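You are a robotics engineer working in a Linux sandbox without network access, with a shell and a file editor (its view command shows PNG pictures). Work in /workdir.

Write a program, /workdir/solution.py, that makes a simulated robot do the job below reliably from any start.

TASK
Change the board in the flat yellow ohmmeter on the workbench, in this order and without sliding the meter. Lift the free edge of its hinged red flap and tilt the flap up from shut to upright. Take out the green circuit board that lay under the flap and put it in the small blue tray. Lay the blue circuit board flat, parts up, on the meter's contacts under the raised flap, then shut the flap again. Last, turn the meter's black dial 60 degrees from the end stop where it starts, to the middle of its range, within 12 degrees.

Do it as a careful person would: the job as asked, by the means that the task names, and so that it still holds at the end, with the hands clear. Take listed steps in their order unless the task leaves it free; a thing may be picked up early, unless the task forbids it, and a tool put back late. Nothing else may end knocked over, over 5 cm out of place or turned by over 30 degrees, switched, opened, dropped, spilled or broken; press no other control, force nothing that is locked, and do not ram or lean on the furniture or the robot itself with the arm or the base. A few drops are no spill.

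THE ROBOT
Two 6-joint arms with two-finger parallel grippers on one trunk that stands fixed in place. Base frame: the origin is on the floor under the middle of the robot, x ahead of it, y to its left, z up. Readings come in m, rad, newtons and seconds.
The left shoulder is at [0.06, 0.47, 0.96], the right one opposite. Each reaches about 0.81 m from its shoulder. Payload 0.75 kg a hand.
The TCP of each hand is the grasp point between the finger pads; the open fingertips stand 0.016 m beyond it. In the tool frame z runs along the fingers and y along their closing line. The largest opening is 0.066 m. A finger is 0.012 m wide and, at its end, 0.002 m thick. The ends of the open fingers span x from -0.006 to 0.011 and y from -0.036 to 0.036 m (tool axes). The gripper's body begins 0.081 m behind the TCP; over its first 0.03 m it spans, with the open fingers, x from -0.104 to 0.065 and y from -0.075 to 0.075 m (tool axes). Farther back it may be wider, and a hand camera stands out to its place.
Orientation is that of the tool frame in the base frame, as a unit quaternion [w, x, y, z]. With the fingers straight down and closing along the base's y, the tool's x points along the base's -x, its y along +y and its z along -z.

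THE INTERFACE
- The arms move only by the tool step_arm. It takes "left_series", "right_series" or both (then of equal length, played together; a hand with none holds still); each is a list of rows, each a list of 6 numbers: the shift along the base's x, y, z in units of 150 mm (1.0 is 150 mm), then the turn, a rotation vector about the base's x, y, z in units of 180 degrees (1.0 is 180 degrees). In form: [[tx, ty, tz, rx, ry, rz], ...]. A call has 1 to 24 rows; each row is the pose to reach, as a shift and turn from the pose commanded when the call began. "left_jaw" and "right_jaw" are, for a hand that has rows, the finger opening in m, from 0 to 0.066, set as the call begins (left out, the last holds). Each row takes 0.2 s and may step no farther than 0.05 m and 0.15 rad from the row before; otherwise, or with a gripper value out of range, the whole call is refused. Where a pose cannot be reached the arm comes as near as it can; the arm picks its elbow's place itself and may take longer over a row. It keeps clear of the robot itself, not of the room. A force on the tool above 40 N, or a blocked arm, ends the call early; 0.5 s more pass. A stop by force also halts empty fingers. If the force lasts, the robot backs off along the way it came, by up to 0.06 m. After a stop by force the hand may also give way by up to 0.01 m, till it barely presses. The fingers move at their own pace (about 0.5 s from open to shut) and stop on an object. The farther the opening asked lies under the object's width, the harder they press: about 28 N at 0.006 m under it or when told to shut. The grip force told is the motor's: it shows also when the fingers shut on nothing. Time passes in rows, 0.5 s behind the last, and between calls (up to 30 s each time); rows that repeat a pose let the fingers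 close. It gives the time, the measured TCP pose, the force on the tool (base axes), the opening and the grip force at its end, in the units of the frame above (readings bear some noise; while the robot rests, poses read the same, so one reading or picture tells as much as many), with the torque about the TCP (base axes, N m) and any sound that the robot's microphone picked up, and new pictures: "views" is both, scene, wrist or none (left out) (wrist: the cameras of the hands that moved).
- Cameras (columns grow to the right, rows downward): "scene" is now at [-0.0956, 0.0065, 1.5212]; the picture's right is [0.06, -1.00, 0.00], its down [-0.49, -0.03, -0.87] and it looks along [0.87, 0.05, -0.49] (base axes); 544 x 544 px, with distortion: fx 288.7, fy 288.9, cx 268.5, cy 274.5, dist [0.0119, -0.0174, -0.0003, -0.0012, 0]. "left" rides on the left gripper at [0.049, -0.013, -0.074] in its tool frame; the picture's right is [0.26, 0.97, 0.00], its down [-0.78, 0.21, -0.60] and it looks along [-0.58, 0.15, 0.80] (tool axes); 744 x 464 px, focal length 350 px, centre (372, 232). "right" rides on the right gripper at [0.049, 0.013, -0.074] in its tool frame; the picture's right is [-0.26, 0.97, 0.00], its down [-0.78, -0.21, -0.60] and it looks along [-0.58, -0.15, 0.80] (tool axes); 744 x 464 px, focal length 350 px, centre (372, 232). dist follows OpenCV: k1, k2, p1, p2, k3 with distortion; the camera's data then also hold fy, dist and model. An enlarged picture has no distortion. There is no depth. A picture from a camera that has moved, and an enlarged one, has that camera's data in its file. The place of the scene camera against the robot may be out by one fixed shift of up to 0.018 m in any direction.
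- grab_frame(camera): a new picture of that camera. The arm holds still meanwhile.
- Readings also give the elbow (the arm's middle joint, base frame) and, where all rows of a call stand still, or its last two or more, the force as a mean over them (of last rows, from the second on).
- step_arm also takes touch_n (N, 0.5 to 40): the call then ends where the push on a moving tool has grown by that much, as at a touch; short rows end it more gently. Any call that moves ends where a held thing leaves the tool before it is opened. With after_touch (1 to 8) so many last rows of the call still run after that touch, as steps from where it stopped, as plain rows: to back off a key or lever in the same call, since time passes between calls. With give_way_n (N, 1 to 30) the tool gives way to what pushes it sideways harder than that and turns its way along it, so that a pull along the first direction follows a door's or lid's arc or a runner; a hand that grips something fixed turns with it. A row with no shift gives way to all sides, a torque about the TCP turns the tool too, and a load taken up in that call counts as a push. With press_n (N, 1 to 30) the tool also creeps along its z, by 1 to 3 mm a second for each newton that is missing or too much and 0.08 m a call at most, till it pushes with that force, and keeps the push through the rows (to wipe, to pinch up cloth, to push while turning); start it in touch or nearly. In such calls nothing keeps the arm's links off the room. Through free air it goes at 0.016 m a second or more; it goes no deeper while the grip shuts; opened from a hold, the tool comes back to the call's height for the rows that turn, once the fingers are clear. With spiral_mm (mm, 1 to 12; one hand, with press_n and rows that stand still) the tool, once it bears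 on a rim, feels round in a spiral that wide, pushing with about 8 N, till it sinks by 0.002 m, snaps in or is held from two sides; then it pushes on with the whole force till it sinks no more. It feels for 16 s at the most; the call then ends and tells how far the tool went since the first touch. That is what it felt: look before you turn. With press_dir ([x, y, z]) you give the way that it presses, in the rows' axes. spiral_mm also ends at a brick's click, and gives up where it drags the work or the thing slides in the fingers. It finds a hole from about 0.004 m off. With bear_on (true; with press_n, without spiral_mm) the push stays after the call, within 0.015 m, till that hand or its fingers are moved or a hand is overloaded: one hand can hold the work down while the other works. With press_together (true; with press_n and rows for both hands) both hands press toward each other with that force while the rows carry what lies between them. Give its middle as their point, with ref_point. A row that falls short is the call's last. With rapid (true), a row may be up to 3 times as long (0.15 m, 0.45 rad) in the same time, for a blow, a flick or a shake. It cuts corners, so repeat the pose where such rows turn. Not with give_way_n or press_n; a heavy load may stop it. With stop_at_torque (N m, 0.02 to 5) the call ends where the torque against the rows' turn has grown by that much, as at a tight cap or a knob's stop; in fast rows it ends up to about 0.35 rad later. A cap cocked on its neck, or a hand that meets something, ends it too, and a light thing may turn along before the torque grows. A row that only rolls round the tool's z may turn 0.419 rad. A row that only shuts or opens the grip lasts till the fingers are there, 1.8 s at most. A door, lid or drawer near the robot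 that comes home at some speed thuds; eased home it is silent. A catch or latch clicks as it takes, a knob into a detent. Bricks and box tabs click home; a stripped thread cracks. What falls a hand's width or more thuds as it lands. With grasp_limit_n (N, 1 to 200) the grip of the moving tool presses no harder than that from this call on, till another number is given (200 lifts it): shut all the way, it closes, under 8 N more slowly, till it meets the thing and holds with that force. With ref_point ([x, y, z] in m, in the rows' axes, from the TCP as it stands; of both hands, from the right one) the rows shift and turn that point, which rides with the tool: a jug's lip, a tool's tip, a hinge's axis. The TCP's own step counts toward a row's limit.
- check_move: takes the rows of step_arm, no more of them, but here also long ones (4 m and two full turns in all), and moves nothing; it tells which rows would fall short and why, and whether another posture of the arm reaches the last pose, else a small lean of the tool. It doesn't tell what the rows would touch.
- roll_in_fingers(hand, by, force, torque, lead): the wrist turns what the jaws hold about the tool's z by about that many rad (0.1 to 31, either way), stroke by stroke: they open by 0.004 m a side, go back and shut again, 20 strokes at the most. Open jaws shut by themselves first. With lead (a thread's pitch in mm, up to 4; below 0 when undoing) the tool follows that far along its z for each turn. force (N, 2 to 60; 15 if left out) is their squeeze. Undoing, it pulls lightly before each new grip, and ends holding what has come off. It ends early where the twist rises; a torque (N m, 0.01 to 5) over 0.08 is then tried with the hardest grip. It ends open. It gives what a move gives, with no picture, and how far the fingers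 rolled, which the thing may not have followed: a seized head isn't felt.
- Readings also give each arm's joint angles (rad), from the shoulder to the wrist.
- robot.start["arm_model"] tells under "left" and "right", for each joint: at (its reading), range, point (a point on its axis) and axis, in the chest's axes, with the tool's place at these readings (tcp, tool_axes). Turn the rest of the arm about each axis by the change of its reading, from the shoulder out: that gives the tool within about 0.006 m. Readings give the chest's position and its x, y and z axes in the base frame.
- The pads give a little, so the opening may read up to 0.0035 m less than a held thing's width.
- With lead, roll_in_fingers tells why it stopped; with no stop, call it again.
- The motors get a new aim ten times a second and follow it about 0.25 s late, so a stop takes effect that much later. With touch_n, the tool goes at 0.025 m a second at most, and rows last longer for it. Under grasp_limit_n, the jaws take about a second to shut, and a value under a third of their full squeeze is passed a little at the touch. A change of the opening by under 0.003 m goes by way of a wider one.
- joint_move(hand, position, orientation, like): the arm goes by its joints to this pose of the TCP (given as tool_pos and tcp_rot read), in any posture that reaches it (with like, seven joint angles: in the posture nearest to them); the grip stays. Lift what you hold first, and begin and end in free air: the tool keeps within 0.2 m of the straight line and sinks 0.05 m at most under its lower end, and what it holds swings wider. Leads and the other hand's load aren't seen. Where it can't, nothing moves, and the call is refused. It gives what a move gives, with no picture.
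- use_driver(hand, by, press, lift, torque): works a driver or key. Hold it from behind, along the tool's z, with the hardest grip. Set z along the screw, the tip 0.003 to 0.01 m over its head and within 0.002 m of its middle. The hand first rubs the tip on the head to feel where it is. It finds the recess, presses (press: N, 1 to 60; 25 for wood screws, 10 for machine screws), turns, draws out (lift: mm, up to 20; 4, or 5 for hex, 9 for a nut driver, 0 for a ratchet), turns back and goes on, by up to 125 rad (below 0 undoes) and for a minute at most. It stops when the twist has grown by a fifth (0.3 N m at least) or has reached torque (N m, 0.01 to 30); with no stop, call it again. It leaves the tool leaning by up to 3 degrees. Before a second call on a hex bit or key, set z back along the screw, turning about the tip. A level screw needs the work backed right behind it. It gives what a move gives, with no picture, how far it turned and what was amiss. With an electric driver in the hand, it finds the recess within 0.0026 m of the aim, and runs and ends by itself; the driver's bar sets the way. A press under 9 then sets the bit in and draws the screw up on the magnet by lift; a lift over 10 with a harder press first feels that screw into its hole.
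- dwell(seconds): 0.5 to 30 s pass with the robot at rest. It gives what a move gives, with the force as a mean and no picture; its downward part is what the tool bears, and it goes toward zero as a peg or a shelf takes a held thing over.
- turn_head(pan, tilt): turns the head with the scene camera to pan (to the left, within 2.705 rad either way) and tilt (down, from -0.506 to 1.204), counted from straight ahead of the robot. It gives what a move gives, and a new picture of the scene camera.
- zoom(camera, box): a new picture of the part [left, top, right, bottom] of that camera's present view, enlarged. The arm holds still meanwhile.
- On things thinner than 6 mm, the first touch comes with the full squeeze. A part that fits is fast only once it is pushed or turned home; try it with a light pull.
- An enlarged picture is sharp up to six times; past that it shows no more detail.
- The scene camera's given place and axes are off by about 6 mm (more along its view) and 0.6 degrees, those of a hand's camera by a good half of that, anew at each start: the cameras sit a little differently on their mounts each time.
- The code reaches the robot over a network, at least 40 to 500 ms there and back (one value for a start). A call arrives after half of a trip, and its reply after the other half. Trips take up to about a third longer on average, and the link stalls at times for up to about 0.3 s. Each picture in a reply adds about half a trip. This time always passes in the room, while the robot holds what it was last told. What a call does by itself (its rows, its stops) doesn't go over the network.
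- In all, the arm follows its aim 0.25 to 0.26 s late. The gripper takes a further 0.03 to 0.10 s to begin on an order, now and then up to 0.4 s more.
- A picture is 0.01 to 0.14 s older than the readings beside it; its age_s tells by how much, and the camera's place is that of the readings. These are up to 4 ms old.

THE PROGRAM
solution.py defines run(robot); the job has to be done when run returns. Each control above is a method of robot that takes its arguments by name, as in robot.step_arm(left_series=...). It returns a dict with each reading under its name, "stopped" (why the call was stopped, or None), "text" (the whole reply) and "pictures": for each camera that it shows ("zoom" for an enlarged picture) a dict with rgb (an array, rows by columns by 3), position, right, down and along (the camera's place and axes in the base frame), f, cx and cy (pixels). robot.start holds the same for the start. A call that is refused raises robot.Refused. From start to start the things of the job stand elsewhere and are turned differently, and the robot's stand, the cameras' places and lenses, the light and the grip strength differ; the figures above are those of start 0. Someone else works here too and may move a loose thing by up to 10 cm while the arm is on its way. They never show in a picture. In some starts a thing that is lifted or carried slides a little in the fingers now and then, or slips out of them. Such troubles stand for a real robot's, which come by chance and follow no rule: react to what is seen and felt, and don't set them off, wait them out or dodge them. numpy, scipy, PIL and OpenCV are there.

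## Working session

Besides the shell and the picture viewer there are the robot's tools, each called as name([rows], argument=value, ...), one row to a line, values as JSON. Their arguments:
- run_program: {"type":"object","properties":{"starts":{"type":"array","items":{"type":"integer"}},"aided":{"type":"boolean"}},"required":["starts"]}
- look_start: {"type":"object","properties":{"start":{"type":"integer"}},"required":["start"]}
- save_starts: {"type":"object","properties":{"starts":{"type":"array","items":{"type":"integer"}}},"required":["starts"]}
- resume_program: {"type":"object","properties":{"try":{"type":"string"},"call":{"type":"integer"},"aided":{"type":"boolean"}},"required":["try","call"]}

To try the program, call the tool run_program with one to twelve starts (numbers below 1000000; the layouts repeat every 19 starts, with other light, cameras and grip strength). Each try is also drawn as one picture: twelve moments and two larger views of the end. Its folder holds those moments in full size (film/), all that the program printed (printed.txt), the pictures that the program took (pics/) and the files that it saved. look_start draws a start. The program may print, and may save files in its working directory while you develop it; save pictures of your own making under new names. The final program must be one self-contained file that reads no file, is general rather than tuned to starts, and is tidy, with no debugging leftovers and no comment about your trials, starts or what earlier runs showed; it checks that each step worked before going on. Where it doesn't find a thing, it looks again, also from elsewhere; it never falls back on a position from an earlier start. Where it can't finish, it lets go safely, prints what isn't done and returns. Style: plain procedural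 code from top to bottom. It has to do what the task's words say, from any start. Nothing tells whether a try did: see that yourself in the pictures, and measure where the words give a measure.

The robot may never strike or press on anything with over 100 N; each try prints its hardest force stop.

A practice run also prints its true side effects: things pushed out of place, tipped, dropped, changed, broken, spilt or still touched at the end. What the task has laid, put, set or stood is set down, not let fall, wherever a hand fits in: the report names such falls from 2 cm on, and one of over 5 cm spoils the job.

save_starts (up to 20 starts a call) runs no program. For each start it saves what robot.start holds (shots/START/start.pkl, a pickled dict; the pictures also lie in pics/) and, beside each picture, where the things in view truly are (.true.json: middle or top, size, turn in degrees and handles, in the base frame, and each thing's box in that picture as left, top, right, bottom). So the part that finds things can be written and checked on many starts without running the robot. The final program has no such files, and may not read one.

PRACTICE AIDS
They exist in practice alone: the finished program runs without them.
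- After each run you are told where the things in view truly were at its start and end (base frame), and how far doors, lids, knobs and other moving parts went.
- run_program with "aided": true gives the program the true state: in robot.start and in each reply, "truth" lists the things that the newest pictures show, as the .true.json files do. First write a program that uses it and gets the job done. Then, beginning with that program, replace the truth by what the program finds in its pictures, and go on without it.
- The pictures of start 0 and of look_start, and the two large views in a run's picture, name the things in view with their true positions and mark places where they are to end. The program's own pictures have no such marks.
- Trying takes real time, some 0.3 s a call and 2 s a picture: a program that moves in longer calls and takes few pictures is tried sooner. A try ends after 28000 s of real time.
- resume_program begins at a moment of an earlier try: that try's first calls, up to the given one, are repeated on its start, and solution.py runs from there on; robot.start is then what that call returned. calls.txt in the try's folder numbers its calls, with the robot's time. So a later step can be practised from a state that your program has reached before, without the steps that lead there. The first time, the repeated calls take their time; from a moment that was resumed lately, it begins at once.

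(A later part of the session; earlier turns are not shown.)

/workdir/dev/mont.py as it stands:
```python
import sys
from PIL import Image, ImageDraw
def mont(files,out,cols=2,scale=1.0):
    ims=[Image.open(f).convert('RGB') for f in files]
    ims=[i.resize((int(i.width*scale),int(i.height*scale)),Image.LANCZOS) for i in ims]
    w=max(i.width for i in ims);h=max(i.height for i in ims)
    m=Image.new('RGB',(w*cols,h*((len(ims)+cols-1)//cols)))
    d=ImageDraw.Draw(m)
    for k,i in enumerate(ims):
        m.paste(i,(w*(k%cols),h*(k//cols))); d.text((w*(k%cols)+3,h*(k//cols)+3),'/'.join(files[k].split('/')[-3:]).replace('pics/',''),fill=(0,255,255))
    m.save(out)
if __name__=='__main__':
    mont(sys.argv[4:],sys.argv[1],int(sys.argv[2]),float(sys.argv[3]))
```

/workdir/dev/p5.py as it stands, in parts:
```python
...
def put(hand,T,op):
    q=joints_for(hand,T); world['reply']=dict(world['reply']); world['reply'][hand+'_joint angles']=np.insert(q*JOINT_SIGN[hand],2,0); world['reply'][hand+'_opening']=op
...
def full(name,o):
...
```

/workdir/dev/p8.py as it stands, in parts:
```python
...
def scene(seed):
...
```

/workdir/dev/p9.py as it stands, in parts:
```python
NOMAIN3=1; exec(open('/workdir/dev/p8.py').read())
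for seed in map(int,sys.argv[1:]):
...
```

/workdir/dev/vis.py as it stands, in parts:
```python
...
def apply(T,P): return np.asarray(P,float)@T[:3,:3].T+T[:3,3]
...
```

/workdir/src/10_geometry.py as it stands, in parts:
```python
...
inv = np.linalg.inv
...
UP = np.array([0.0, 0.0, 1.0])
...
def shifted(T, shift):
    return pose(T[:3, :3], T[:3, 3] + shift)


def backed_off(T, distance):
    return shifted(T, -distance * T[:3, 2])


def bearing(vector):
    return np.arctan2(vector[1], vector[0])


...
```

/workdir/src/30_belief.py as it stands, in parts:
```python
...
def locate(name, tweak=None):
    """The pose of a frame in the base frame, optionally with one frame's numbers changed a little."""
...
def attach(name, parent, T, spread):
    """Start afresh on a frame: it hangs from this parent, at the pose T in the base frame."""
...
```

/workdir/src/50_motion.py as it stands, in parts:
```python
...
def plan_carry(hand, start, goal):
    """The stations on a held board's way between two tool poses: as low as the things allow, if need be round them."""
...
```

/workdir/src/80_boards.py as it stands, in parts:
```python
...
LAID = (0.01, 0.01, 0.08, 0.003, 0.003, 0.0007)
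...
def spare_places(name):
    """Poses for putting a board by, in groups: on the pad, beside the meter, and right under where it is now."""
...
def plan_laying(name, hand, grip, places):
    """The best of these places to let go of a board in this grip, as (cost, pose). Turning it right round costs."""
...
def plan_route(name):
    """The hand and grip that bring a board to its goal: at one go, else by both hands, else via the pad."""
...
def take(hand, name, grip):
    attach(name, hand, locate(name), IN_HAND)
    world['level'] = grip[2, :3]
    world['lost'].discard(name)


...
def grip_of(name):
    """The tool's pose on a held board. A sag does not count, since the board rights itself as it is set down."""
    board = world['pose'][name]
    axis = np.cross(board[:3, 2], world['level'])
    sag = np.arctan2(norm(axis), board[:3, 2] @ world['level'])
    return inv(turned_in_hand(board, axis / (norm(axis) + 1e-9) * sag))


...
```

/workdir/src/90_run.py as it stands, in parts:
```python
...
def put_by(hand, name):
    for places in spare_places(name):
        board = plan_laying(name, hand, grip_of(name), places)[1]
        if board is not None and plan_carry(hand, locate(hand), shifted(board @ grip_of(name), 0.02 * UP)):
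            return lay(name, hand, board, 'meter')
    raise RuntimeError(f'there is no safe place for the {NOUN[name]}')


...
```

```bash
cd /workdir && cat > dev/p10.py <<'E'
NOMAIN3=1; exec(open('/workdir/dev/p8.py').read())
for seed in map(int,sys.argv[1:]):
    o=scene(seed); name='blue'
    h,g=plan_route(name); T=locate(name)@g; put(h,T,0.0064); take(h,name,g); put(h,shifted(T,0.012*UP),0.0064)
    Mi=inv(locate('meter'))
    def lay(name,hand,board,support):
        print('   put by at',np.round(apply(Mi,board[:3,3])*1000),'yaw %.0f'%np.degrees(bearing((Mi@board)[:3,0])))
        attach(name,support,board,LAID); put(hand,backed_off(board@g,0.05),0.022)
    for k,places in enumerate(spare_places(name)):
        b=plan_laying(name,h,grip_of(name),places)[1]
        print(seed,'group',k,len(places),None if b is None else (np.round(apply(Mi,b[:3,3])*1000),plan_carry(h,locate(h),shifted(b@grip_of(name),0.02*UP)) is not None))
    t=time.time(); put_by(h,name); print('   %.0fs'%(time.time()-t))
    print('  ',full(name,o),*o)
E
(python3 dev/p10.py 1046 1007 > /tmp/a.txt 2>&1 & python3 dev/p10.py 3 1011 22 > /tmp/b.txt 2>&1; wait); cat /tmp/a.txt /tmp/b.txt
```

```text
1046 group 0 36 (array([-10., -50.,  34.]), False)
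1046 group 1 528 (array([  60., -150.,    0.]), False)
1046 group 2 1 (array([  85., -126.,    0.]), True)
   put by at [  85. -126.    0.] yaw 60
   1s
   True 1046(1) b[  85 -126] R492 | l -135/25 c25.0 r522 0s CARRY NONE lay 75/25 z34 r362
1007 group 0 36 (array([-10., -50.,  34.]), True)
1007 group 1 528 (array([  60., -150.,    0.]), True)
1007 group 2 1 (array([  93., -129.,    0.]), True)
   put by at [-10. -50.  34.] yaw 90
   0s
   True 1007(1) b[  93 -129] R500 | l -60/33 c25.0 r306 0s c2 h92 g15 z88/87 0s lay -60/33 z34 r315
3 group 0 36 (array([-10., -50.,  34.]), True)
3 group 1 480 (array([  60., -190.,    0.]), True)
3 group 2 1 (array([  77., -175.,    0.]), True)
   put by at [-10. -50.  34.] yaw -90
   0s
   True 3(3) b[  77 -175] R679 | r -10/33 c25.0 r555 0s c2 h76 g14 z120/110 0s lay -10/33 z34 r563
1011 group 0 36 (array([-10., -50.,  34.]), True)
1011 group 1 528 (array([  60., -150.,    0.]), True)
1011 group 2 1 (array([ 157., -113.,    0.]), True)
   put by at [-10. -50.  34.] yaw 90
   4s
   True 1011(1) b[ 157 -113] R542 | l -60/33 c25.0 r306 0s c2 h92 g15 z88/87 0s lay -60/33 z34 r315
22 group 0 36 (array([-10., -50.,  34.]), True)
22 group 1 480 (array([  60., -190.,    0.]), True)
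22 group 2 1 (array([  78., -207.,    0.]), True)
   put by at [-10. -50.  34.] yaw 90
   0s
   True 22(3) b[  78 -207] R670 | r 0/33 c25.0 r553 0s c2 h76 g14 z120/110 0s lay 0/33 z34 r560
```

```bash
cd /workdir && python3 dev/final.py && cp solution.py dev/final_045.py && rm -rf src_045 && cp -r src src_045 && python3 -c "import solution"
```

```text
unused top-level: [] dups: []
glide undefined {'stride', 'opening'}
1813 lines; longest 120 ; odd blanks 0
```

run_program(starts=[329,330,331,332,333,334,335,336,337,338,339,343])

```text
start 329: the program ran to its end; ended at 235 s after 119 calls; force stops 0; side effects: none; picture: runs/045_start329/film.png
truly, at the start (base frame, m): ohmmeter clamp middle [0.6, -0.111, 0.871], turned to -0.0 degrees (shut 0.0, open 100.0); circuit board middle [0.608, -0.111, 0.84], turned 90.0 degrees; parts tray middle [0.659, 0.231, 0.812], turned 52.0 degrees; circuit board middle [0.686, -0.233, 0.806], turned -115.0 degrees; ohmmeter range dial middle [0.586, -0.016, 0.846], turned to -0.0 degrees (shut 0.0, open 120.0); ohmmeter middle [0.608, -0.061, 0.833], turned -90.0 degrees; battery middle [0.59, -0.281, 0.807], turned -180.0 degrees
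truly, at the end (base frame, m): ohmmeter clamp middle [0.6, -0.11, 0.871], turned to -0.0 degrees (shut 0.0, open 100.0); circuit board middle [0.659, 0.227, 0.81], turned 142.0 degrees; parts tray middle [0.659, 0.231, 0.812], turned 52.0 degrees; circuit board middle [0.606, -0.111, 0.84], turned -90.0 degrees; ohmmeter contacts top [0.608, -0.11, 0.834], turned -90.0 degrees; ohmmeter range dial middle [0.586, -0.016, 0.846], turned to 60.7 degrees (shut 0.0, open 120.0)
truly, parts that move: ohmmeter clamp turns from 0 (shut) to 100 (open) degrees: -0 at the start, -0 to 92.5 on the way, -0 at the end; ohmmeter range dial turns from 0 (shut) to 120 (open) degrees: -0 at the start, -0 to 60.7 on the way, 60.7 at the end; pillar drill chuck guard turns from 0 (shut) to 120 (open) degrees: 0 at the start, 0 to 0 on the way, 0 at the end; pillar drill chuck turns from 0 (shut) to 360 (open) degrees: 0 at the start, 0 to 0 on the way, 0 at the end; pillar drill quill slides from 0 (shut) to 60 (open) mm: -0 at the start, -0 to -0 on the way, -0 at the end; pillar drill feed lever turns from 0 (shut) to 90 (open) degrees: -0 at the start, -0 to -0 on the way, -0 at the end; pillar drill switch turns from 0 (shut) to 50 (open) degrees: -0 at the start, -0 to -0 on the way, -0 at the end; workshop bench third drawer slides from 0 (shut) to 330 (open) mm: 0 at the start, 0 to 0 on the way, 0 at the end
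The board is changed and the dial is set.

start 330: the program ran to its end; ended at 277 s after 141 calls; force stops 0; side effects: none; picture: runs/045_start330/film.png
truly, at the start (base frame, m): ohmmeter clamp middle [0.6, -0.045, 0.871], turned to -0.0 degrees (shut 0.0, open 100.0); circuit board middle [0.608, -0.045, 0.84], turned 90.0 degrees; parts tray middle [0.588, 0.208, 0.812], turned 90.0 degrees; circuit board middle [0.579, -0.165, 0.806], turned 3.0 degrees; ohmmeter range dial middle [0.586, 0.05, 0.846], turned to -0.0 degrees (shut 0.0, open 120.0); battery middle [0.59, -0.215, 0.807], turned 180.0 degrees; ohmmeter middle [0.608, 0.005, 0.833], turned -90.0 degrees
truly, at the end (base frame, m): ohmmeter clamp middle [0.6, -0.045, 0.871], turned to -0.0 degrees (shut 0.0, open 100.0); circuit board middle [0.596, 0.205, 0.81], turned -179.0 degrees; parts tray middle [0.587, 0.204, 0.812], turned 90.0 degrees; circuit board middle [0.606, -0.046, 0.84], turned 90.0 degrees; ohmmeter contacts top [0.608, -0.045, 0.834], turned -90.0 degrees; ohmmeter range dial middle [0.586, 0.05, 0.846], turned to 60.1 degrees (shut 0.0, open 120.0); hand brush middle [0.615, -0.68, 0.839], turned 93.0 degrees
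truly, parts that move: ohmmeter clamp turns from 0 (shut) to 100 (open) degrees: -0 at the start, -0 to 91.1 on the way, -0 at the end; ohmmeter range dial turns from 0 (shut) to 120 (open) degrees: -0 at the start, -0 to 60.1 on the way, 60.1 at the end; pillar drill chuck guard turns from 0 (shut) to 120 (open) degrees: 0 at the start, 0 to 0 on the way, 0 at the end; pillar drill chuck turns from 0 (shut) to 360 (open) degrees: 0 at the start, 0 to 0 on the way, 0 at the end; pillar drill quill slides from 0 (shut) to 60 (open) mm: -0 at the start, -0 to -0 on the way, -0 at the end; pillar drill feed lever turns from 0 (shut) to 90 (open) degrees: -0 at the start, -0 to -0 on the way, -0 at the end; disc sander switch turns from 0 (shut) to 50 (open) degrees: -0 at the start, -0 to -0 on the way, -0 at the end; workshop bench third drawer slides from 0 (shut) to 330 (open) mm: 0 at the start, 0 to 0 on the way, 0 at the end
The board is changed and the dial is set.

start 331: the program ran to its end; ended at 291 s after 152 calls; force stops 0; side effects: none; picture: runs/045_start331/film.png
truly, at the start (base frame, m): ohmmeter clamp middle [0.637, -0.16, 0.871], turned to -0.0 degrees (shut 0.0, open 100.0); circuit board middle [0.645, -0.16, 0.84], turned 90.0 degrees; parts tray middle [0.614, 0.212, 0.812], turned 24.0 degrees; circuit board middle [0.592, -0.279, 0.806], turned 173.0 degrees; ohmmeter range dial middle [0.623, -0.065, 0.846], turned to -0.0 degrees (shut 0.0, open 120.0); battery middle [0.628, -0.33, 0.807], turned -180.0 degrees; ohmmeter middle [0.645, -0.11, 0.833], turned -90.0 degrees
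truly, at the end (base frame, m): ohmmeter clamp middle [0.636, -0.159, 0.871], turned to -0.0 degrees (shut 0.0, open 100.0); circuit board middle [0.71, 0.184, 0.81], turned 123.0 degrees; parts tray middle [0.708, 0.186, 0.812], turned 25.0 degrees; circuit board middle [0.643, -0.158, 0.84], turned 90.0 degrees; ohmmeter range dial middle [0.622, -0.064, 0.846], turned to 61.0 degrees (shut 0.0, open 120.0)
truly, parts that move: ohmmeter clamp turns from 0 (shut) to 100 (open) degrees: -0 at the start, -0 to 92 on the way, -0 at the end; ohmmeter range dial turns from 0 (shut) to 120 (open) degrees: -0 at the start, -0 to 61 on the way, 61 at the end; pillar drill chuck guard turns from 0 (shut) to 120 (open) degrees: 0 at the start, 0 to 0 on the way, 0 at the end; pillar drill chuck turns from 0 (shut) to 360 (open) degrees: 0 at the start, 0 to 0 on the way, 0 at the end; pillar drill quill slides from 0 (shut) to 60 (open) mm: -0 at the start, -0 to -0 on the way, -0 at the end; pillar drill feed lever turns from 0 (shut) to 90 (open) degrees: -0 at the start, -0 to -0 on the way, -0 at the end; soldering station temperature dial turns from 0 (shut) to 180 (open) degrees: 0 at the start, 0 to 0 on the way, 0 at the end; workshop bench third drawer slides from 0 (shut) to 330 (open) mm: 0 at the start, 0 to 0 on the way, 0 at the end
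The board is changed and the dial is set.

start 332: the program ran to its end; ended at 297 s after 148 calls; force stops 0; side effects: none; picture: runs/045_start332/film.png
truly, at the start (base frame, m): ohmmeter clamp middle [0.6, -0.142, 0.871], turned to -0.0 degrees (shut 0.0, open 100.0); circuit board middle [0.608, -0.142, 0.84], turned 90.0 degrees; parts tray middle [0.6, 0.095, 0.812], turned -171.0 degrees; circuit board middle [0.61, -0.243, 0.806], turned 118.0 degrees; ohmmeter range dial middle [0.586, -0.047, 0.846], turned to -0.0 degrees (shut 0.0, open 120.0); ohmmeter middle [0.608, -0.092, 0.833], turned -90.0 degrees
truly, at the end (base frame, m): ohmmeter clamp middle [0.6, -0.14, 0.871], turned to -0.0 degrees (shut 0.0, open 100.0); circuit board middle [0.669, 0.125, 0.81], turned -173.0 degrees; parts tray middle [0.673, 0.127, 0.812], turned -172.0 degrees; circuit board middle [0.606, -0.142, 0.84], turned 89.0 degrees; ohmmeter range dial middle [0.586, -0.045, 0.846], turned to 59.6 degrees (shut 0.0, open 120.0); hand brush middle [0.615, -0.63, 0.839], turned 93.0 degrees
truly, parts that move: ohmmeter clamp turns from 0 (shut) to 100 (open) degrees: -0 at the start, -0 to 94 on the way, -0 at the end; ohmmeter range dial turns from 0 (shut) to 120 (open) degrees: -0 at the start, -0 to 59.6 on the way, 59.6 at the end; pillar drill chuck guard turns from 0 (shut) to 120 (open) degrees: 0 at the start, 0 to 0 on the way, 0 at the end; pillar drill chuck turns from 0 (shut) to 360 (open) degrees: 0 at the start, 0 to 0 on the way, 0 at the end; pillar drill quill slides from 0 (shut) to 60 (open) mm: -0 at the start, -0 to -0 on the way, -0 at the end; pillar drill feed lever turns from 0 (shut) to 90 (open) degrees: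 -0 at the start, -0 to -0 on the way, -0 at the end; workshop bench third drawer slides from 0 (shut) to 330 (open) mm: 0 at the start, 0 to 0 on the way, 0 at the end; soldering station temperature dial turns from 0 (shut) to 180 (open) degrees: 0 at the start, 0 to 0 on the way, 0 at the end
The board is changed and the dial is set.

start 333: the program ran to its end; ended at 230 s after 113 calls; force stops 0; side effects: none; picture: runs/045_start333/film.png
truly, at the start (base frame, m): ohmmeter clamp middle [0.6, -0.105, 0.871], turned to -0.0 degrees (shut 0.0, open 100.0); circuit board middle [0.608, -0.105, 0.84], turned 90.0 degrees; parts tray middle [0.641, 0.141, 0.812], turned -93.0 degrees; circuit board middle [0.664, -0.273, 0.806], turned 104.0 degrees; ohmmeter range dial middle [0.586, -0.01, 0.846], turned to -0.0 degrees (shut 0.0, open 120.0); ohmmeter middle [0.608, -0.055, 0.833], turned -90.0 degrees; battery middle [0.59, -0.275, 0.807], turned -180.0 degrees
truly, at the end (base frame, m): ohmmeter clamp middle [0.6, -0.104, 0.871], turned to -0.0 degrees (shut 0.0, open 100.0); circuit board middle [0.645, 0.14, 0.81], turned 175.0 degrees; parts tray middle [0.641, 0.138, 0.812], turned -93.0 degrees; circuit board middle [0.607, -0.105, 0.84], turned 90.0 degrees; ohmmeter contacts top [0.608, -0.104, 0.834], turned -90.0 degrees; ohmmeter range dial middle [0.585, -0.01, 0.846], turned to 60.2 degrees (shut 0.0, open 120.0)
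truly, parts that move: ohmmeter clamp turns from 0 (shut) to 100 (open) degrees: -0 at the start, -0 to 92.8 on the way, -0 at the end; ohmmeter range dial turns from 0 (shut) to 120 (open) degrees: -0 at the start, -0 to 60.2 on the way, 60.2 at the end; pillar drill chuck guard turns from 0 (shut) to 120 (open) degrees: 0 at the start, 0 to 0 on the way, 0 at the end; pillar drill chuck turns from 0 (shut) to 360 (open) degrees: 0 at the start, 0 to 0 on the way, 0 at the end; pillar drill quill slides from 0 (shut) to 60 (open) mm: -0 at the start, -0 to -0 on the way, -0 at the end; pillar drill feed lever turns from 0 (shut) to 90 (open) degrees: -0 at the start, -0 to -0 on the way, -0 at the end; pillar drill switch turns from 0 (shut) to 50 (open) degrees: -0 at the start, -0 to -0 on the way, -0 at the end; workshop bench third drawer slides from 0 (shut) to 330 (open) mm: 0 at the start, 0 to 0 on the way, 0 at the end
The board is changed and the dial is set.

start 334: the program ran to its end; ended at 268 s after 124 calls; force stops 0; side effects: none; picture: runs/045_start334/film.png
truly, at the start (base frame, m): ohmmeter clamp middle [0.6, -0.105, 0.871], turned to -0.0 degrees (shut 0.0, open 100.0); circuit board middle [0.608, -0.105, 0.84], turned 90.0 degrees; parts tray middle [0.604, 0.2, 0.812], turned 59.0 degrees; circuit board middle [0.675, -0.249, 0.806], turned 108.0 degrees; ohmmeter range dial middle [0.586, -0.01, 0.846], turned to -0.0 degrees (shut 0.0, open 120.0); battery middle [0.59, -0.275, 0.807], turned -180.0 degrees; ohmmeter middle [0.608, -0.055, 0.833], turned -90.0 degrees
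truly, at the end (base frame, m): ohmmeter clamp middle [0.6, -0.105, 0.871], turned to -0.0 degrees (shut 0.0, open 100.0); circuit board middle [0.604, 0.201, 0.81], turned 149.0 degrees; parts tray middle [0.604, 0.2, 0.812], turned 59.0 degrees; circuit board middle [0.605, -0.106, 0.84], turned 90.0 degrees; ohmmeter contacts top [0.608, -0.105, 0.834], turned -90.0 degrees; ohmmeter range dial middle [0.586, -0.01, 0.846], turned to 60.0 degrees (shut 0.0, open 120.0); hand brush middle [0.615, -0.68, 0.839], turned 93.0 degrees
truly, parts that move: ohmmeter clamp turns from 0 (shut) to 100 (open) degrees: -0 at the start, -0 to 94.1 on the way, -0 at the end; ohmmeter range dial turns from 0 (shut) to 120 (open) degrees: -0 at the start, -0 to 60 on the way, 60 at the end; pillar drill chuck guard turns from 0 (shut) to 120 (open) degrees: 0 at the start, 0 to 0 on the way, 0 at the end; pillar drill switch turns from 0 (shut) to 50 (open) degrees: -0 at the start, -0 to -0 on the way, -0 at the end; pillar drill chuck turns from 0 (shut) to 360 (open) degrees: 0 at the start, 0 to 0 on the way, 0 at the end; pillar drill quill slides from 0 (shut) to 60 (open) mm: -0 at the start, -0 to -0 on the way, -0 at the end; pillar drill feed lever turns from 0 (shut) to 90 (open) degrees: -0 at the start, -0 to -0 on the way, -0 at the end; soldering station temperature dial turns from 0 (shut) to 180 (open) degrees: 0 at the start, 0 to 0 on the way, 0 at the end
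The board is changed and the dial is set.

start 335: the program ran to its end; ended at 268 s after 131 calls; force stops 0; side effects: none; picture: runs/045_start335/film.png
truly, at the start (base frame, m): ohmmeter clamp middle [0.627, -0.16, 0.871], turned to -0.0 degrees (shut 0.0, open 100.0); circuit board middle [0.635, -0.16, 0.84], turned 90.0 degrees; parts tray middle [0.612, 0.22, 0.812], turned -177.0 degrees; circuit board middle [0.696, -0.276, 0.806], turned 103.0 degrees; ohmmeter range dial middle [0.613, -0.065, 0.846], turned to -0.0 degrees (shut 0.0, open 120.0); battery middle [0.617, -0.33, 0.807], turned -180.0 degrees; ohmmeter middle [0.635, -0.11, 0.833], turned -90.0 degrees
truly, at the end (base frame, m): ohmmeter clamp middle [0.626, -0.159, 0.871], turned to -0.0 degrees (shut 0.0, open 100.0); circuit board middle [0.607, 0.217, 0.81], turned 91.0 degrees; parts tray middle [0.608, 0.22, 0.812], turned -177.0 degrees; circuit board middle [0.633, -0.161, 0.84], turned 91.0 degrees; ohmmeter contacts top [0.634, -0.159, 0.834], turned -89.0 degrees; ohmmeter range dial middle [0.612, -0.064, 0.846], turned to 61.8 degrees (shut 0.0, open 120.0); hand brush middle [0.615, -0.68, 0.839], turned 93.0 degrees
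truly, parts that move: ohmmeter clamp turns from 0 (shut) to 100 (open) degrees: -0 at the start, -0 to 92.6 on the way, -0 at the end; ohmmeter range dial turns from 0 (shut) to 120 (open) degrees: -0 at the start, -0 to 61.8 on the way, 61.8 at the end; pillar drill chuck guard turns from 0 (shut) to 120 (open) degrees: 0 at the start, 0 to 0 on the way, 0 at the end; pillar drill chuck turns from 0 (shut) to 360 (open) degrees: 0 at the start, 0 to 0 on the way, 0 at the end; pillar drill quill slides from 0 (shut) to 60 (open) mm: -0 at the start, -0 to -0 on the way, -0 at the end; pillar drill feed lever turns from 0 (shut) to 90 (open) degrees: -0 at the start, -0 to -0 on the way, -0 at the end; soldering station temperature dial turns from 0 (shut) to 180 (open) degrees: 0 at the start, 0 to 0 on the way, 0 at the end; workshop bench third drawer slides from 0 (shut) to 330 (open) mm: 0 at the start, 0 to 0 on the way, 0 at the end
The board is changed and the dial is set.

start 336: the program ran to its end; ended at 315 s after 141 calls; force stops 0; side effects: none; picture: runs/045_start336/film.png
truly, at the start (base frame, m): ohmmeter clamp middle [0.631, -0.16, 0.871], turned to -0.0 degrees (shut 0.0, open 100.0); circuit board middle [0.639, -0.16, 0.84], turned 90.0 degrees; parts tray middle [0.615, 0.114, 0.812], turned 173.0 degrees; circuit board middle [0.635, -0.271, 0.806], turned 1.0 degrees; ohmmeter range dial middle [0.617, -0.065, 0.846], turned to -0.0 degrees (shut 0.0, open 120.0)
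truly, at the end (base frame, m): ohmmeter clamp middle [0.631, -0.159, 0.871], turned to -0.0 degrees (shut 0.0, open 100.0); circuit board middle [0.612, 0.115, 0.81], turned 172.0 degrees; parts tray middle [0.615, 0.114, 0.812], turned 173.0 degrees; circuit board middle [0.639, -0.157, 0.84], turned 92.0 degrees; ohmmeter range dial middle [0.618, -0.064, 0.846], turned to 59.9 degrees (shut 0.0, open 120.0); hand brush middle [0.615, -0.68, 0.839], turned 93.0 degrees
truly, parts that move: ohmmeter clamp turns from 0 (shut) to 100 (open) degrees: -0 at the start, -0 to 93 on the way, -0 at the end; ohmmeter range dial turns from 0 (shut) to 120 (open) degrees: -0 at the start, -0 to 59.9 on the way, 59.9 at the end; pillar drill chuck guard turns from 0 (shut) to 120 (open) degrees: 0 at the start, 0 to 0 on the way, 0 at the end; pillar drill chuck turns from 0 (shut) to 360 (open) degrees: 0 at the start, 0 to 0 on the way, 0 at the end; pillar drill quill slides from 0 (shut) to 60 (open) mm: -0 at the start, -0 to -0 on the way, -0 at the end; pillar drill feed lever turns from 0 (shut) to 90 (open) degrees: -0 at the start, -0 to -0 on the way, -0 at the end; soldering station temperature dial turns from 0 (shut) to 180 (open) degrees: 0 at the start, 0 to 0 on the way, 0 at the end; workshop bench third drawer slides from 0 (shut) to 330 (open) mm: 0 at the start, 0 to 0 on the way, 0 at the end
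The board is changed and the dial is set.

start 337: the program ran to its end; ended at 265 s after 119 calls; force stops 0; side effects: none; picture: runs/045_start337/film.png
truly, at the start (base frame, m): ohmmeter clamp middle [0.6, -0.129, 0.871], turned to -0.0 degrees (shut 0.0, open 100.0); circuit board middle [0.608, -0.129, 0.84], turned 90.0 degrees; parts tray middle [0.596, 0.098, 0.812], turned 93.0 degrees; circuit board middle [0.652, -0.236, 0.806], turned 0.0 degrees; ohmmeter range dial middle [0.586, -0.034, 0.846], turned to -0.0 degrees (shut 0.0, open 120.0); ohmmeter middle [0.608, -0.079, 0.833], turned -90.0 degrees; battery middle [0.59, -0.299, 0.807], turned 180.0 degrees
truly, at the end (base frame, m): ohmmeter clamp middle [0.6, -0.129, 0.871], turned to -0.0 degrees (shut 0.0, open 100.0); circuit board middle [0.606, 0.098, 0.81], turned -175.0 degrees; parts tray middle [0.596, 0.098, 0.812], turned 93.0 degrees; circuit board middle [0.608, -0.129, 0.84], turned 90.0 degrees; ohmmeter contacts top [0.608, -0.129, 0.834], turned -90.0 degrees; ohmmeter range dial middle [0.586, -0.034, 0.846], turned to 60.7 degrees (shut 0.0, open 120.0)
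truly, parts that move: ohmmeter clamp turns from 0 (shut) to 100 (open) degrees: -0 at the start, -0 to 92.4 on the way, -0 at the end; ohmmeter range dial turns from 0 (shut) to 120 (open) degrees: -0 at the start, -0 to 60.7 on the way, 60.7 at the end; pillar drill chuck guard turns from 0 (shut) to 120 (open) degrees: 0 at the start, 0 to 0 on the way, 0 at the end; pillar drill chuck turns from 0 (shut) to 360 (open) degrees: 0 at the start, 0 to 0 on the way, 0 at the end; pillar drill quill slides from 0 (shut) to 60 (open) mm: -0 at the start, -0 to -0 on the way, -0 at the end; disc sander switch turns from 0 (shut) to 50 (open) degrees: -0 at the start, -0 to -0 on the way, -0 at the end; workshop bench second drawer slides from 0 (shut) to 330 (open) mm: 0 at the start, 0 to 0 on the way, 0 at the end; pillar drill feed lever turns from 0 (shut) to 90 (open) degrees: -0 at the start, -0 to -0 on the way, -0 at the end
The board is changed and the dial is set.

start 338: the program ran to its end; ended at 251 s after 131 calls; force stops 0; side effects: none; picture: runs/045_start338/film.png
truly, at the start (base frame, m): ohmmeter clamp middle [0.6, -0.185, 0.871], turned to -0.0 degrees (shut 0.0, open 100.0); circuit board middle [0.608, -0.185, 0.84], turned 90.0 degrees; parts tray middle [0.677, 0.149, 0.812], turned -174.0 degrees; circuit board middle [0.725, -0.268, 0.806], turned -86.0 degrees; ohmmeter range dial middle [0.586, -0.09, 0.846], turned to -0.0 degrees (shut 0.0, open 120.0); ohmmeter middle [0.608, -0.135, 0.833], turned -90.0 degrees; battery middle [0.59, -0.354, 0.807], turned 180.0 degrees
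truly, at the end (base frame, m): ohmmeter clamp middle [0.6, -0.186, 0.871], turned to -0.0 degrees (shut 0.0, open 100.0); circuit board middle [0.675, 0.146, 0.81], turned -174.0 degrees; parts tray middle [0.677, 0.148, 0.812], turned -174.0 degrees; circuit board middle [0.605, -0.185, 0.84], turned -89.0 degrees; ohmmeter range dial middle [0.585, -0.091, 0.846], turned to 60.6 degrees (shut 0.0, open 120.0)
truly, parts that move: ohmmeter clamp turns from 0 (shut) to 100 (open) degrees: -0 at the start, -0 to 93.9 on the way, -0 at the end; ohmmeter range dial turns from 0 (shut) to 120 (open) degrees: -0 at the start, -0 to 60.6 on the way, 60.6 at the end; pillar drill chuck guard turns from 0 (shut) to 120 (open) degrees: 0 at the start, 0 to 0 on the way, 0 at the end; pillar drill switch turns from 0 (shut) to 50 (open) degrees: -0 at the start, -0 to -0 on the way, -0 at the end; pillar drill chuck turns from 0 (shut) to 360 (open) degrees: 0 at the start, 0 to 0 on the way, 0 at the end; pillar drill quill slides from 0 (shut) to 60 (open) mm: -0 at the start, -0 to -0 on the way, -0 at the end; pillar drill feed lever turns from 0 (shut) to 90 (open) degrees: -0 at the start, -0 to -0 on the way, -0 at the end; disc sander switch turns from 0 (shut) to 50 (open) degrees: -0 at the start, -0 to -0 on the way, -0 at the end
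The board is changed and the dial is set.

start 339: the program ran to its end; ended at 321 s after 111 calls; force stops 0; side effects: none; picture: runs/045_start339/film.png
truly, at the start (base frame, m): ohmmeter clamp middle [0.6, -0.143, 0.871], turned to -0.0 degrees (shut 0.0, open 100.0); circuit board middle [0.608, -0.143, 0.84], turned 90.0 degrees; parts tray middle [0.615, 0.086, 0.812], turned 20.0 degrees; circuit board middle [0.68, -0.289, 0.806], turned 170.0 degrees; ohmmeter range dial middle [0.586, -0.048, 0.846], turned to -0.0 degrees (shut 0.0, open 120.0); ohmmeter middle [0.608, -0.093, 0.833], turned -90.0 degrees; battery middle [0.59, -0.313, 0.807], turned 180.0 degrees
truly, at the end (base frame, m): ohmmeter clamp middle [0.6, -0.144, 0.871], turned to -0.0 degrees (shut 0.0, open 100.0); circuit board middle [0.614, 0.083, 0.81], turned 109.0 degrees; parts tray middle [0.615, 0.086, 0.812], turned 20.0 degrees; circuit board middle [0.608, -0.144, 0.84], turned -90.0 degrees; ohmmeter contacts top [0.608, -0.144, 0.834], turned -90.0 degrees; ohmmeter range dial middle [0.587, -0.048, 0.846], turned to 59.5 degrees (shut 0.0, open 120.0)
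truly, parts that move: ohmmeter clamp turns from 0 (shut) to 100 (open) degrees: -0 at the start, -0 to 92.8 on the way, -0 at the end; ohmmeter range dial turns from 0 (shut) to 120 (open) degrees: -0 at the start, -0 to 59.5 on the way, 59.5 at the end; pillar drill chuck guard turns from 0 (shut) to 120 (open) degrees: 0 at the start, 0 to 0 on the way, 0 at the end; pillar drill chuck turns from 0 (shut) to 360 (open) degrees: 0 at the start, 0 to 0 on the way, 0 at the end; pillar drill quill slides from 0 (shut) to 60 (open) mm: -0 at the start, -0 to -0 on the way, -0 at the end; disc sander switch turns from 0 (shut) to 50 (open) degrees: -0 at the start, -0 to -0 on the way, -0 at the end; pillar drill feed lever turns from 0 (shut) to 90 (open) degrees: -0 at the start, -0 to -0 on the way, -0 at the end; soldering station temperature dial turns from 0 (shut) to 180 (open) degrees: 0 at the start, 0 to 0 on the way, 0 at the end
The board is changed and the dial is set.

start 343: the program ran to its end; ended at 231 s after 117 calls; force stops 0; side effects: none; picture: runs/045_start343/film.png
truly, at the start (base frame, m): ohmmeter clamp middle [0.402, 0.518, 0.871], turned to -0.0 degrees (shut 0.0, open 100.0); circuit board middle [0.407, 0.523, 0.84], turned 135.0 degrees; parts tray middle [0.183, 0.733, 0.812], turned 48.0 degrees; circuit board middle [0.579, 0.518, 0.806], turned -72.0 degrees; ohmmeter contacts top [0.407, 0.523, 0.834], turned -45.0 degrees; ohmmeter range dial middle [0.325, 0.575, 0.846], turned to -0.0 degrees (shut 0.0, open 120.0)
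truly, at the end (base frame, m): ohmmeter clamp middle [0.401, 0.519, 0.871], turned to -0.0 degrees (shut 0.0, open 100.0); circuit board middle [0.184, 0.733, 0.81], turned -132.0 degrees; parts tray middle [0.183, 0.733, 0.812], turned 48.0 degrees; circuit board middle [0.407, 0.523, 0.84], turned -45.0 degrees; ohmmeter range dial middle [0.325, 0.577, 0.846], turned to 59.2 degrees (shut 0.0, open 120.0); ohmmeter middle [0.372, 0.56, 0.833], turned -46.0 degrees; battery middle [0.515, 0.39, 0.807], turned -135.0 degrees
truly, parts that move: ohmmeter clamp turns from 0 (shut) to 100 (open) degrees: -0 at the start, -0 to 93.2 on the way, -0 at the end; ohmmeter range dial turns from 0 (shut) to 120 (open) degrees: -0 at the start, -0 to 59.2 on the way, 59.2 at the end; pillar drill chuck guard turns from 0 (shut) to 120 (open) degrees: 0 at the start, 0 to 0 on the way, 0 at the end; pillar drill chuck turns from 0 (shut) to 360 (open) degrees: 0 at the start, 0 to 0 on the way, 0 at the end; workshop bench second drawer slides from 0 (shut) to 330 (open) mm: 0 at the start, 0 to 0 on the way, 0 at the end; pillar drill quill slides from 0 (shut) to 60 (open) mm: -0 at the start, -0 to -0 on the way, -0 at the end; disc sander disc turns from 0 (shut) to 360 (open) degrees: -0 at the start, -0 to -0 on the way, -0 at the end; pillar drill feed lever turns from 0 (shut) to 90 (open) degrees: -0 at the start, -0 to -0 on the way, -0 at the end
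The board is changed and the dial is set.
```

View /workdir/runs/045_start331/film.png

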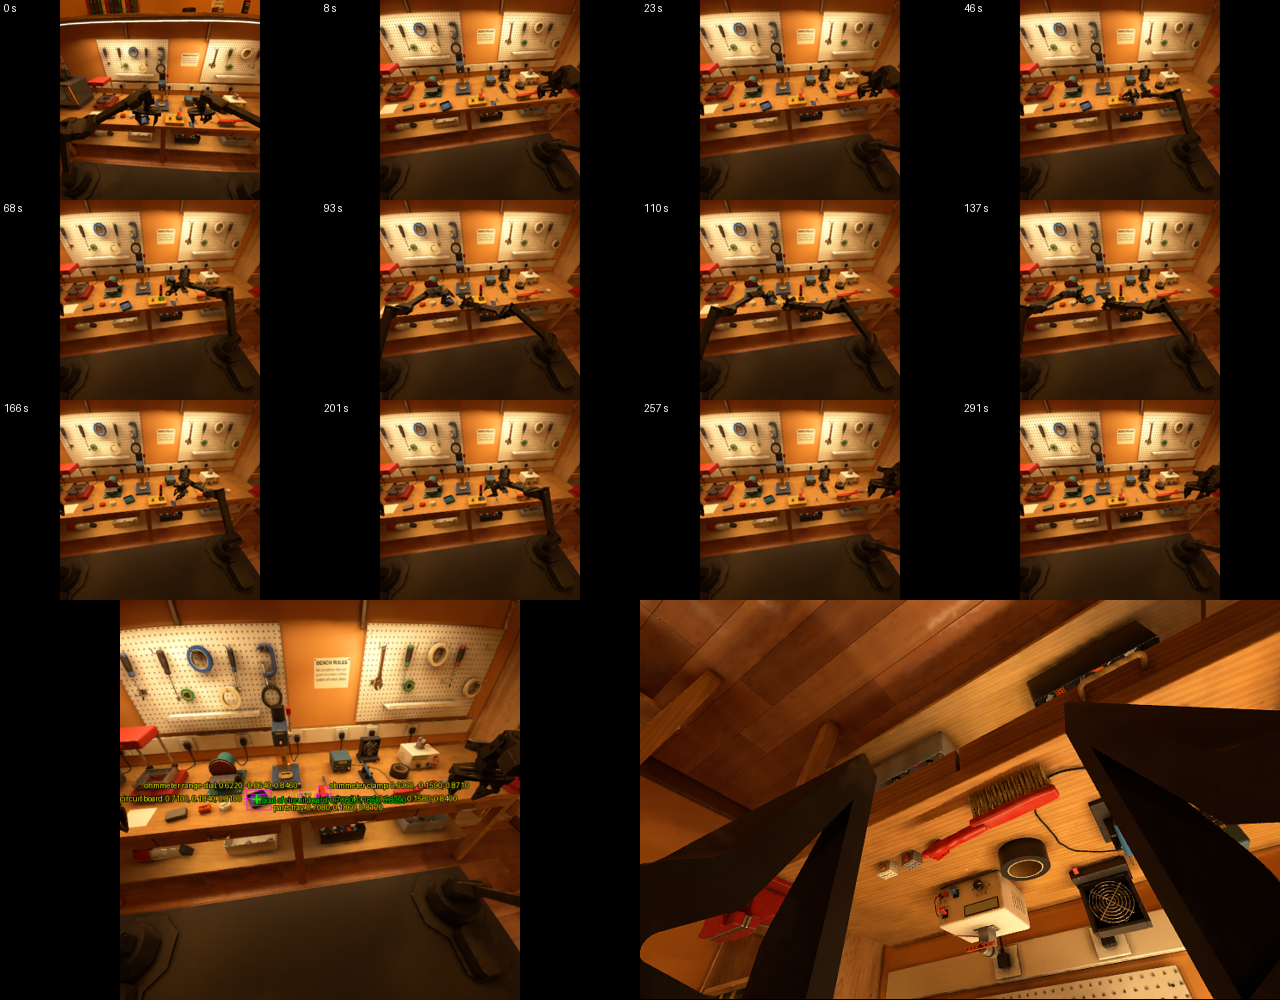

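View /workdir/runs/045_start332/film.png

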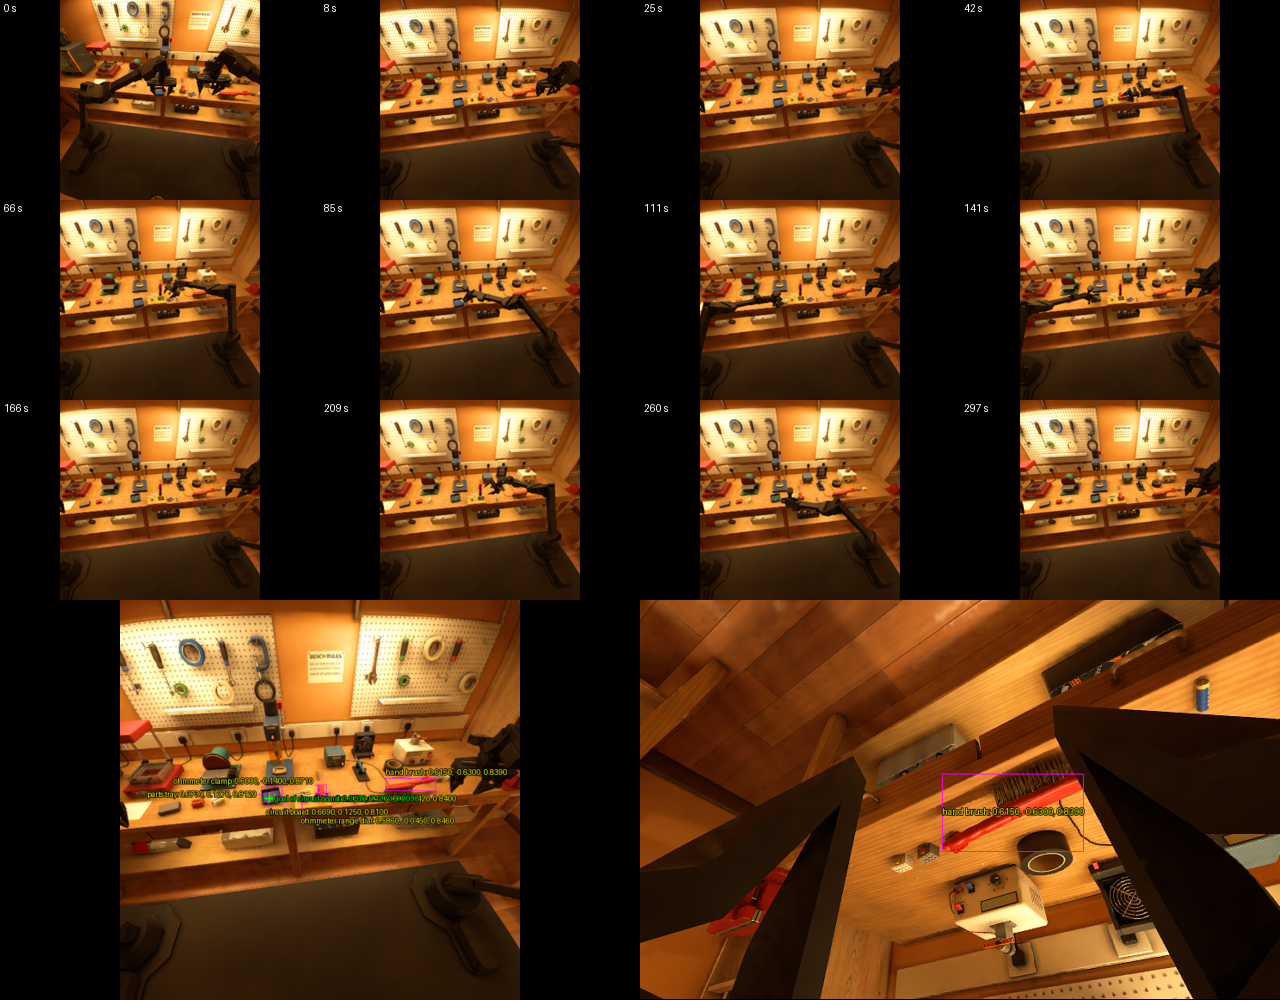

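```bash
cd /workdir && ls runs/045_start331 runs/045_start331/pics runs/045_start331/film | tr '\n' ' ' | sed 's/[0-9a-z_]*\.json//g'; echo; ls runs/045_start332/pics | grep png | tr '\n' ' '; df -h /workdir | tail -1
```

```text
runs/045_start331: calls.txt film film.png pics printed.txt solution.py  runs/045_start331/film: 00_0s.png 01_8s.png 02_23s.png 03_46s.png 04_68s.png 05_93s.png 06_110s.png 07_137s.png 08_166s.png 09_201s.png 10_257s.png 11_291s.png  runs/045_start331/pics:  000_left.png  000_right.png  000_scene.png  001_scene.png  004_scene.png  005_zoom.png  006_scene.png  007_zoom.png  008_scene.png  009_zoom.png  010_zoom.png  011_scene.png  012_zoom.png  015_left.png  019_right.png  020_zoom.png  023_zoom.png  026_right.png  028_right.png  038_zoom.png  042_right.png  044_right.png  049_right.png  053_right.png  056_right.png  057_left.png  059_left.png  066_left.png  069_left.png  071_left.png  073_left.png  076_left.png  078_left.png  081_left.png  083_left.png  085_left.png  086_left.png  088_zoom.png  089_zoom.png  090_left.png  092_left.png  094_left.png  097_left.png  099_left.png  100_left.png  106_left.png  111_right.png  114_right.png  118_right.png  122_right.png  123_right.png  125_zoom.png  130_right.png  131_zoom.png  135_right.png  137_right.png  145_zoom.png  148_zoom.png  151_right.png  153_right.png  163_zoom.png  166_right.png  168_right.png  178_zoom.png  179_zoom.png  180_zoom.png  181_zoom.png  182_zoom.png  183_zoom.png 
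000_left.png 000_right.png 000_scene.png 001_scene.png 004_scene.png 005_zoom.png 006_scene.png 007_zoom.png 010_scene.png 011_zoom.png 012_zoom.png 013_scene.png 014_zoom.png 017_left.png 021_right.png 023_zoom.png 026_right.png 028_right.png 038_zoom.png 042_right.png 045_right.png 050_right.png 053_right.png 056_right.png 057_left.png 059_left.png 066_left.png 070_left.png 072_left.png 075_left.png 077_left.png 078_left.png 079_zoom.png 080_zoom.png 081_scene.png 082_zoom.png 083_zoom.png 084_zoom.png 085_left.png 087_left.png 090_left.png 092_left.png 094_left.png 097_left.png 098_left.png 104_left.png 108_right.png 110_right.png 115_right.png 117_right.png 118_right.png 124_right.png 125_zoom.png 129_right.png 131_right.png 140_zoom.png 142_zoom.png 146_right.png 148_right.png 157_zoom.png 161_right.png 163_right.png 172_zoom.png 173_zoom.png 174_zoom.png 175_zoom.png 176_zoom.png 177_zoom.png /dev/vda        252G  4.6G   77G   6% /
```

```bash
cd /workdir && P=runs/045_start331/pics; Q=runs/045_start332/pics; python3 dev/mont.py /tmp/m1.png 4 0.45 $P/076_left.png $P/078_left.png $P/081_left.png $P/083_left.png $P/085_left.png $P/086_left.png $P/099_left.png $P/106_left.png $Q/066_left.png $Q/070_left.png $Q/072_left.png $Q/075_left.png $Q/077_left.png $Q/078_left.png $Q/097_left.png $Q/104_left.png
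```

```text
(no output)
```

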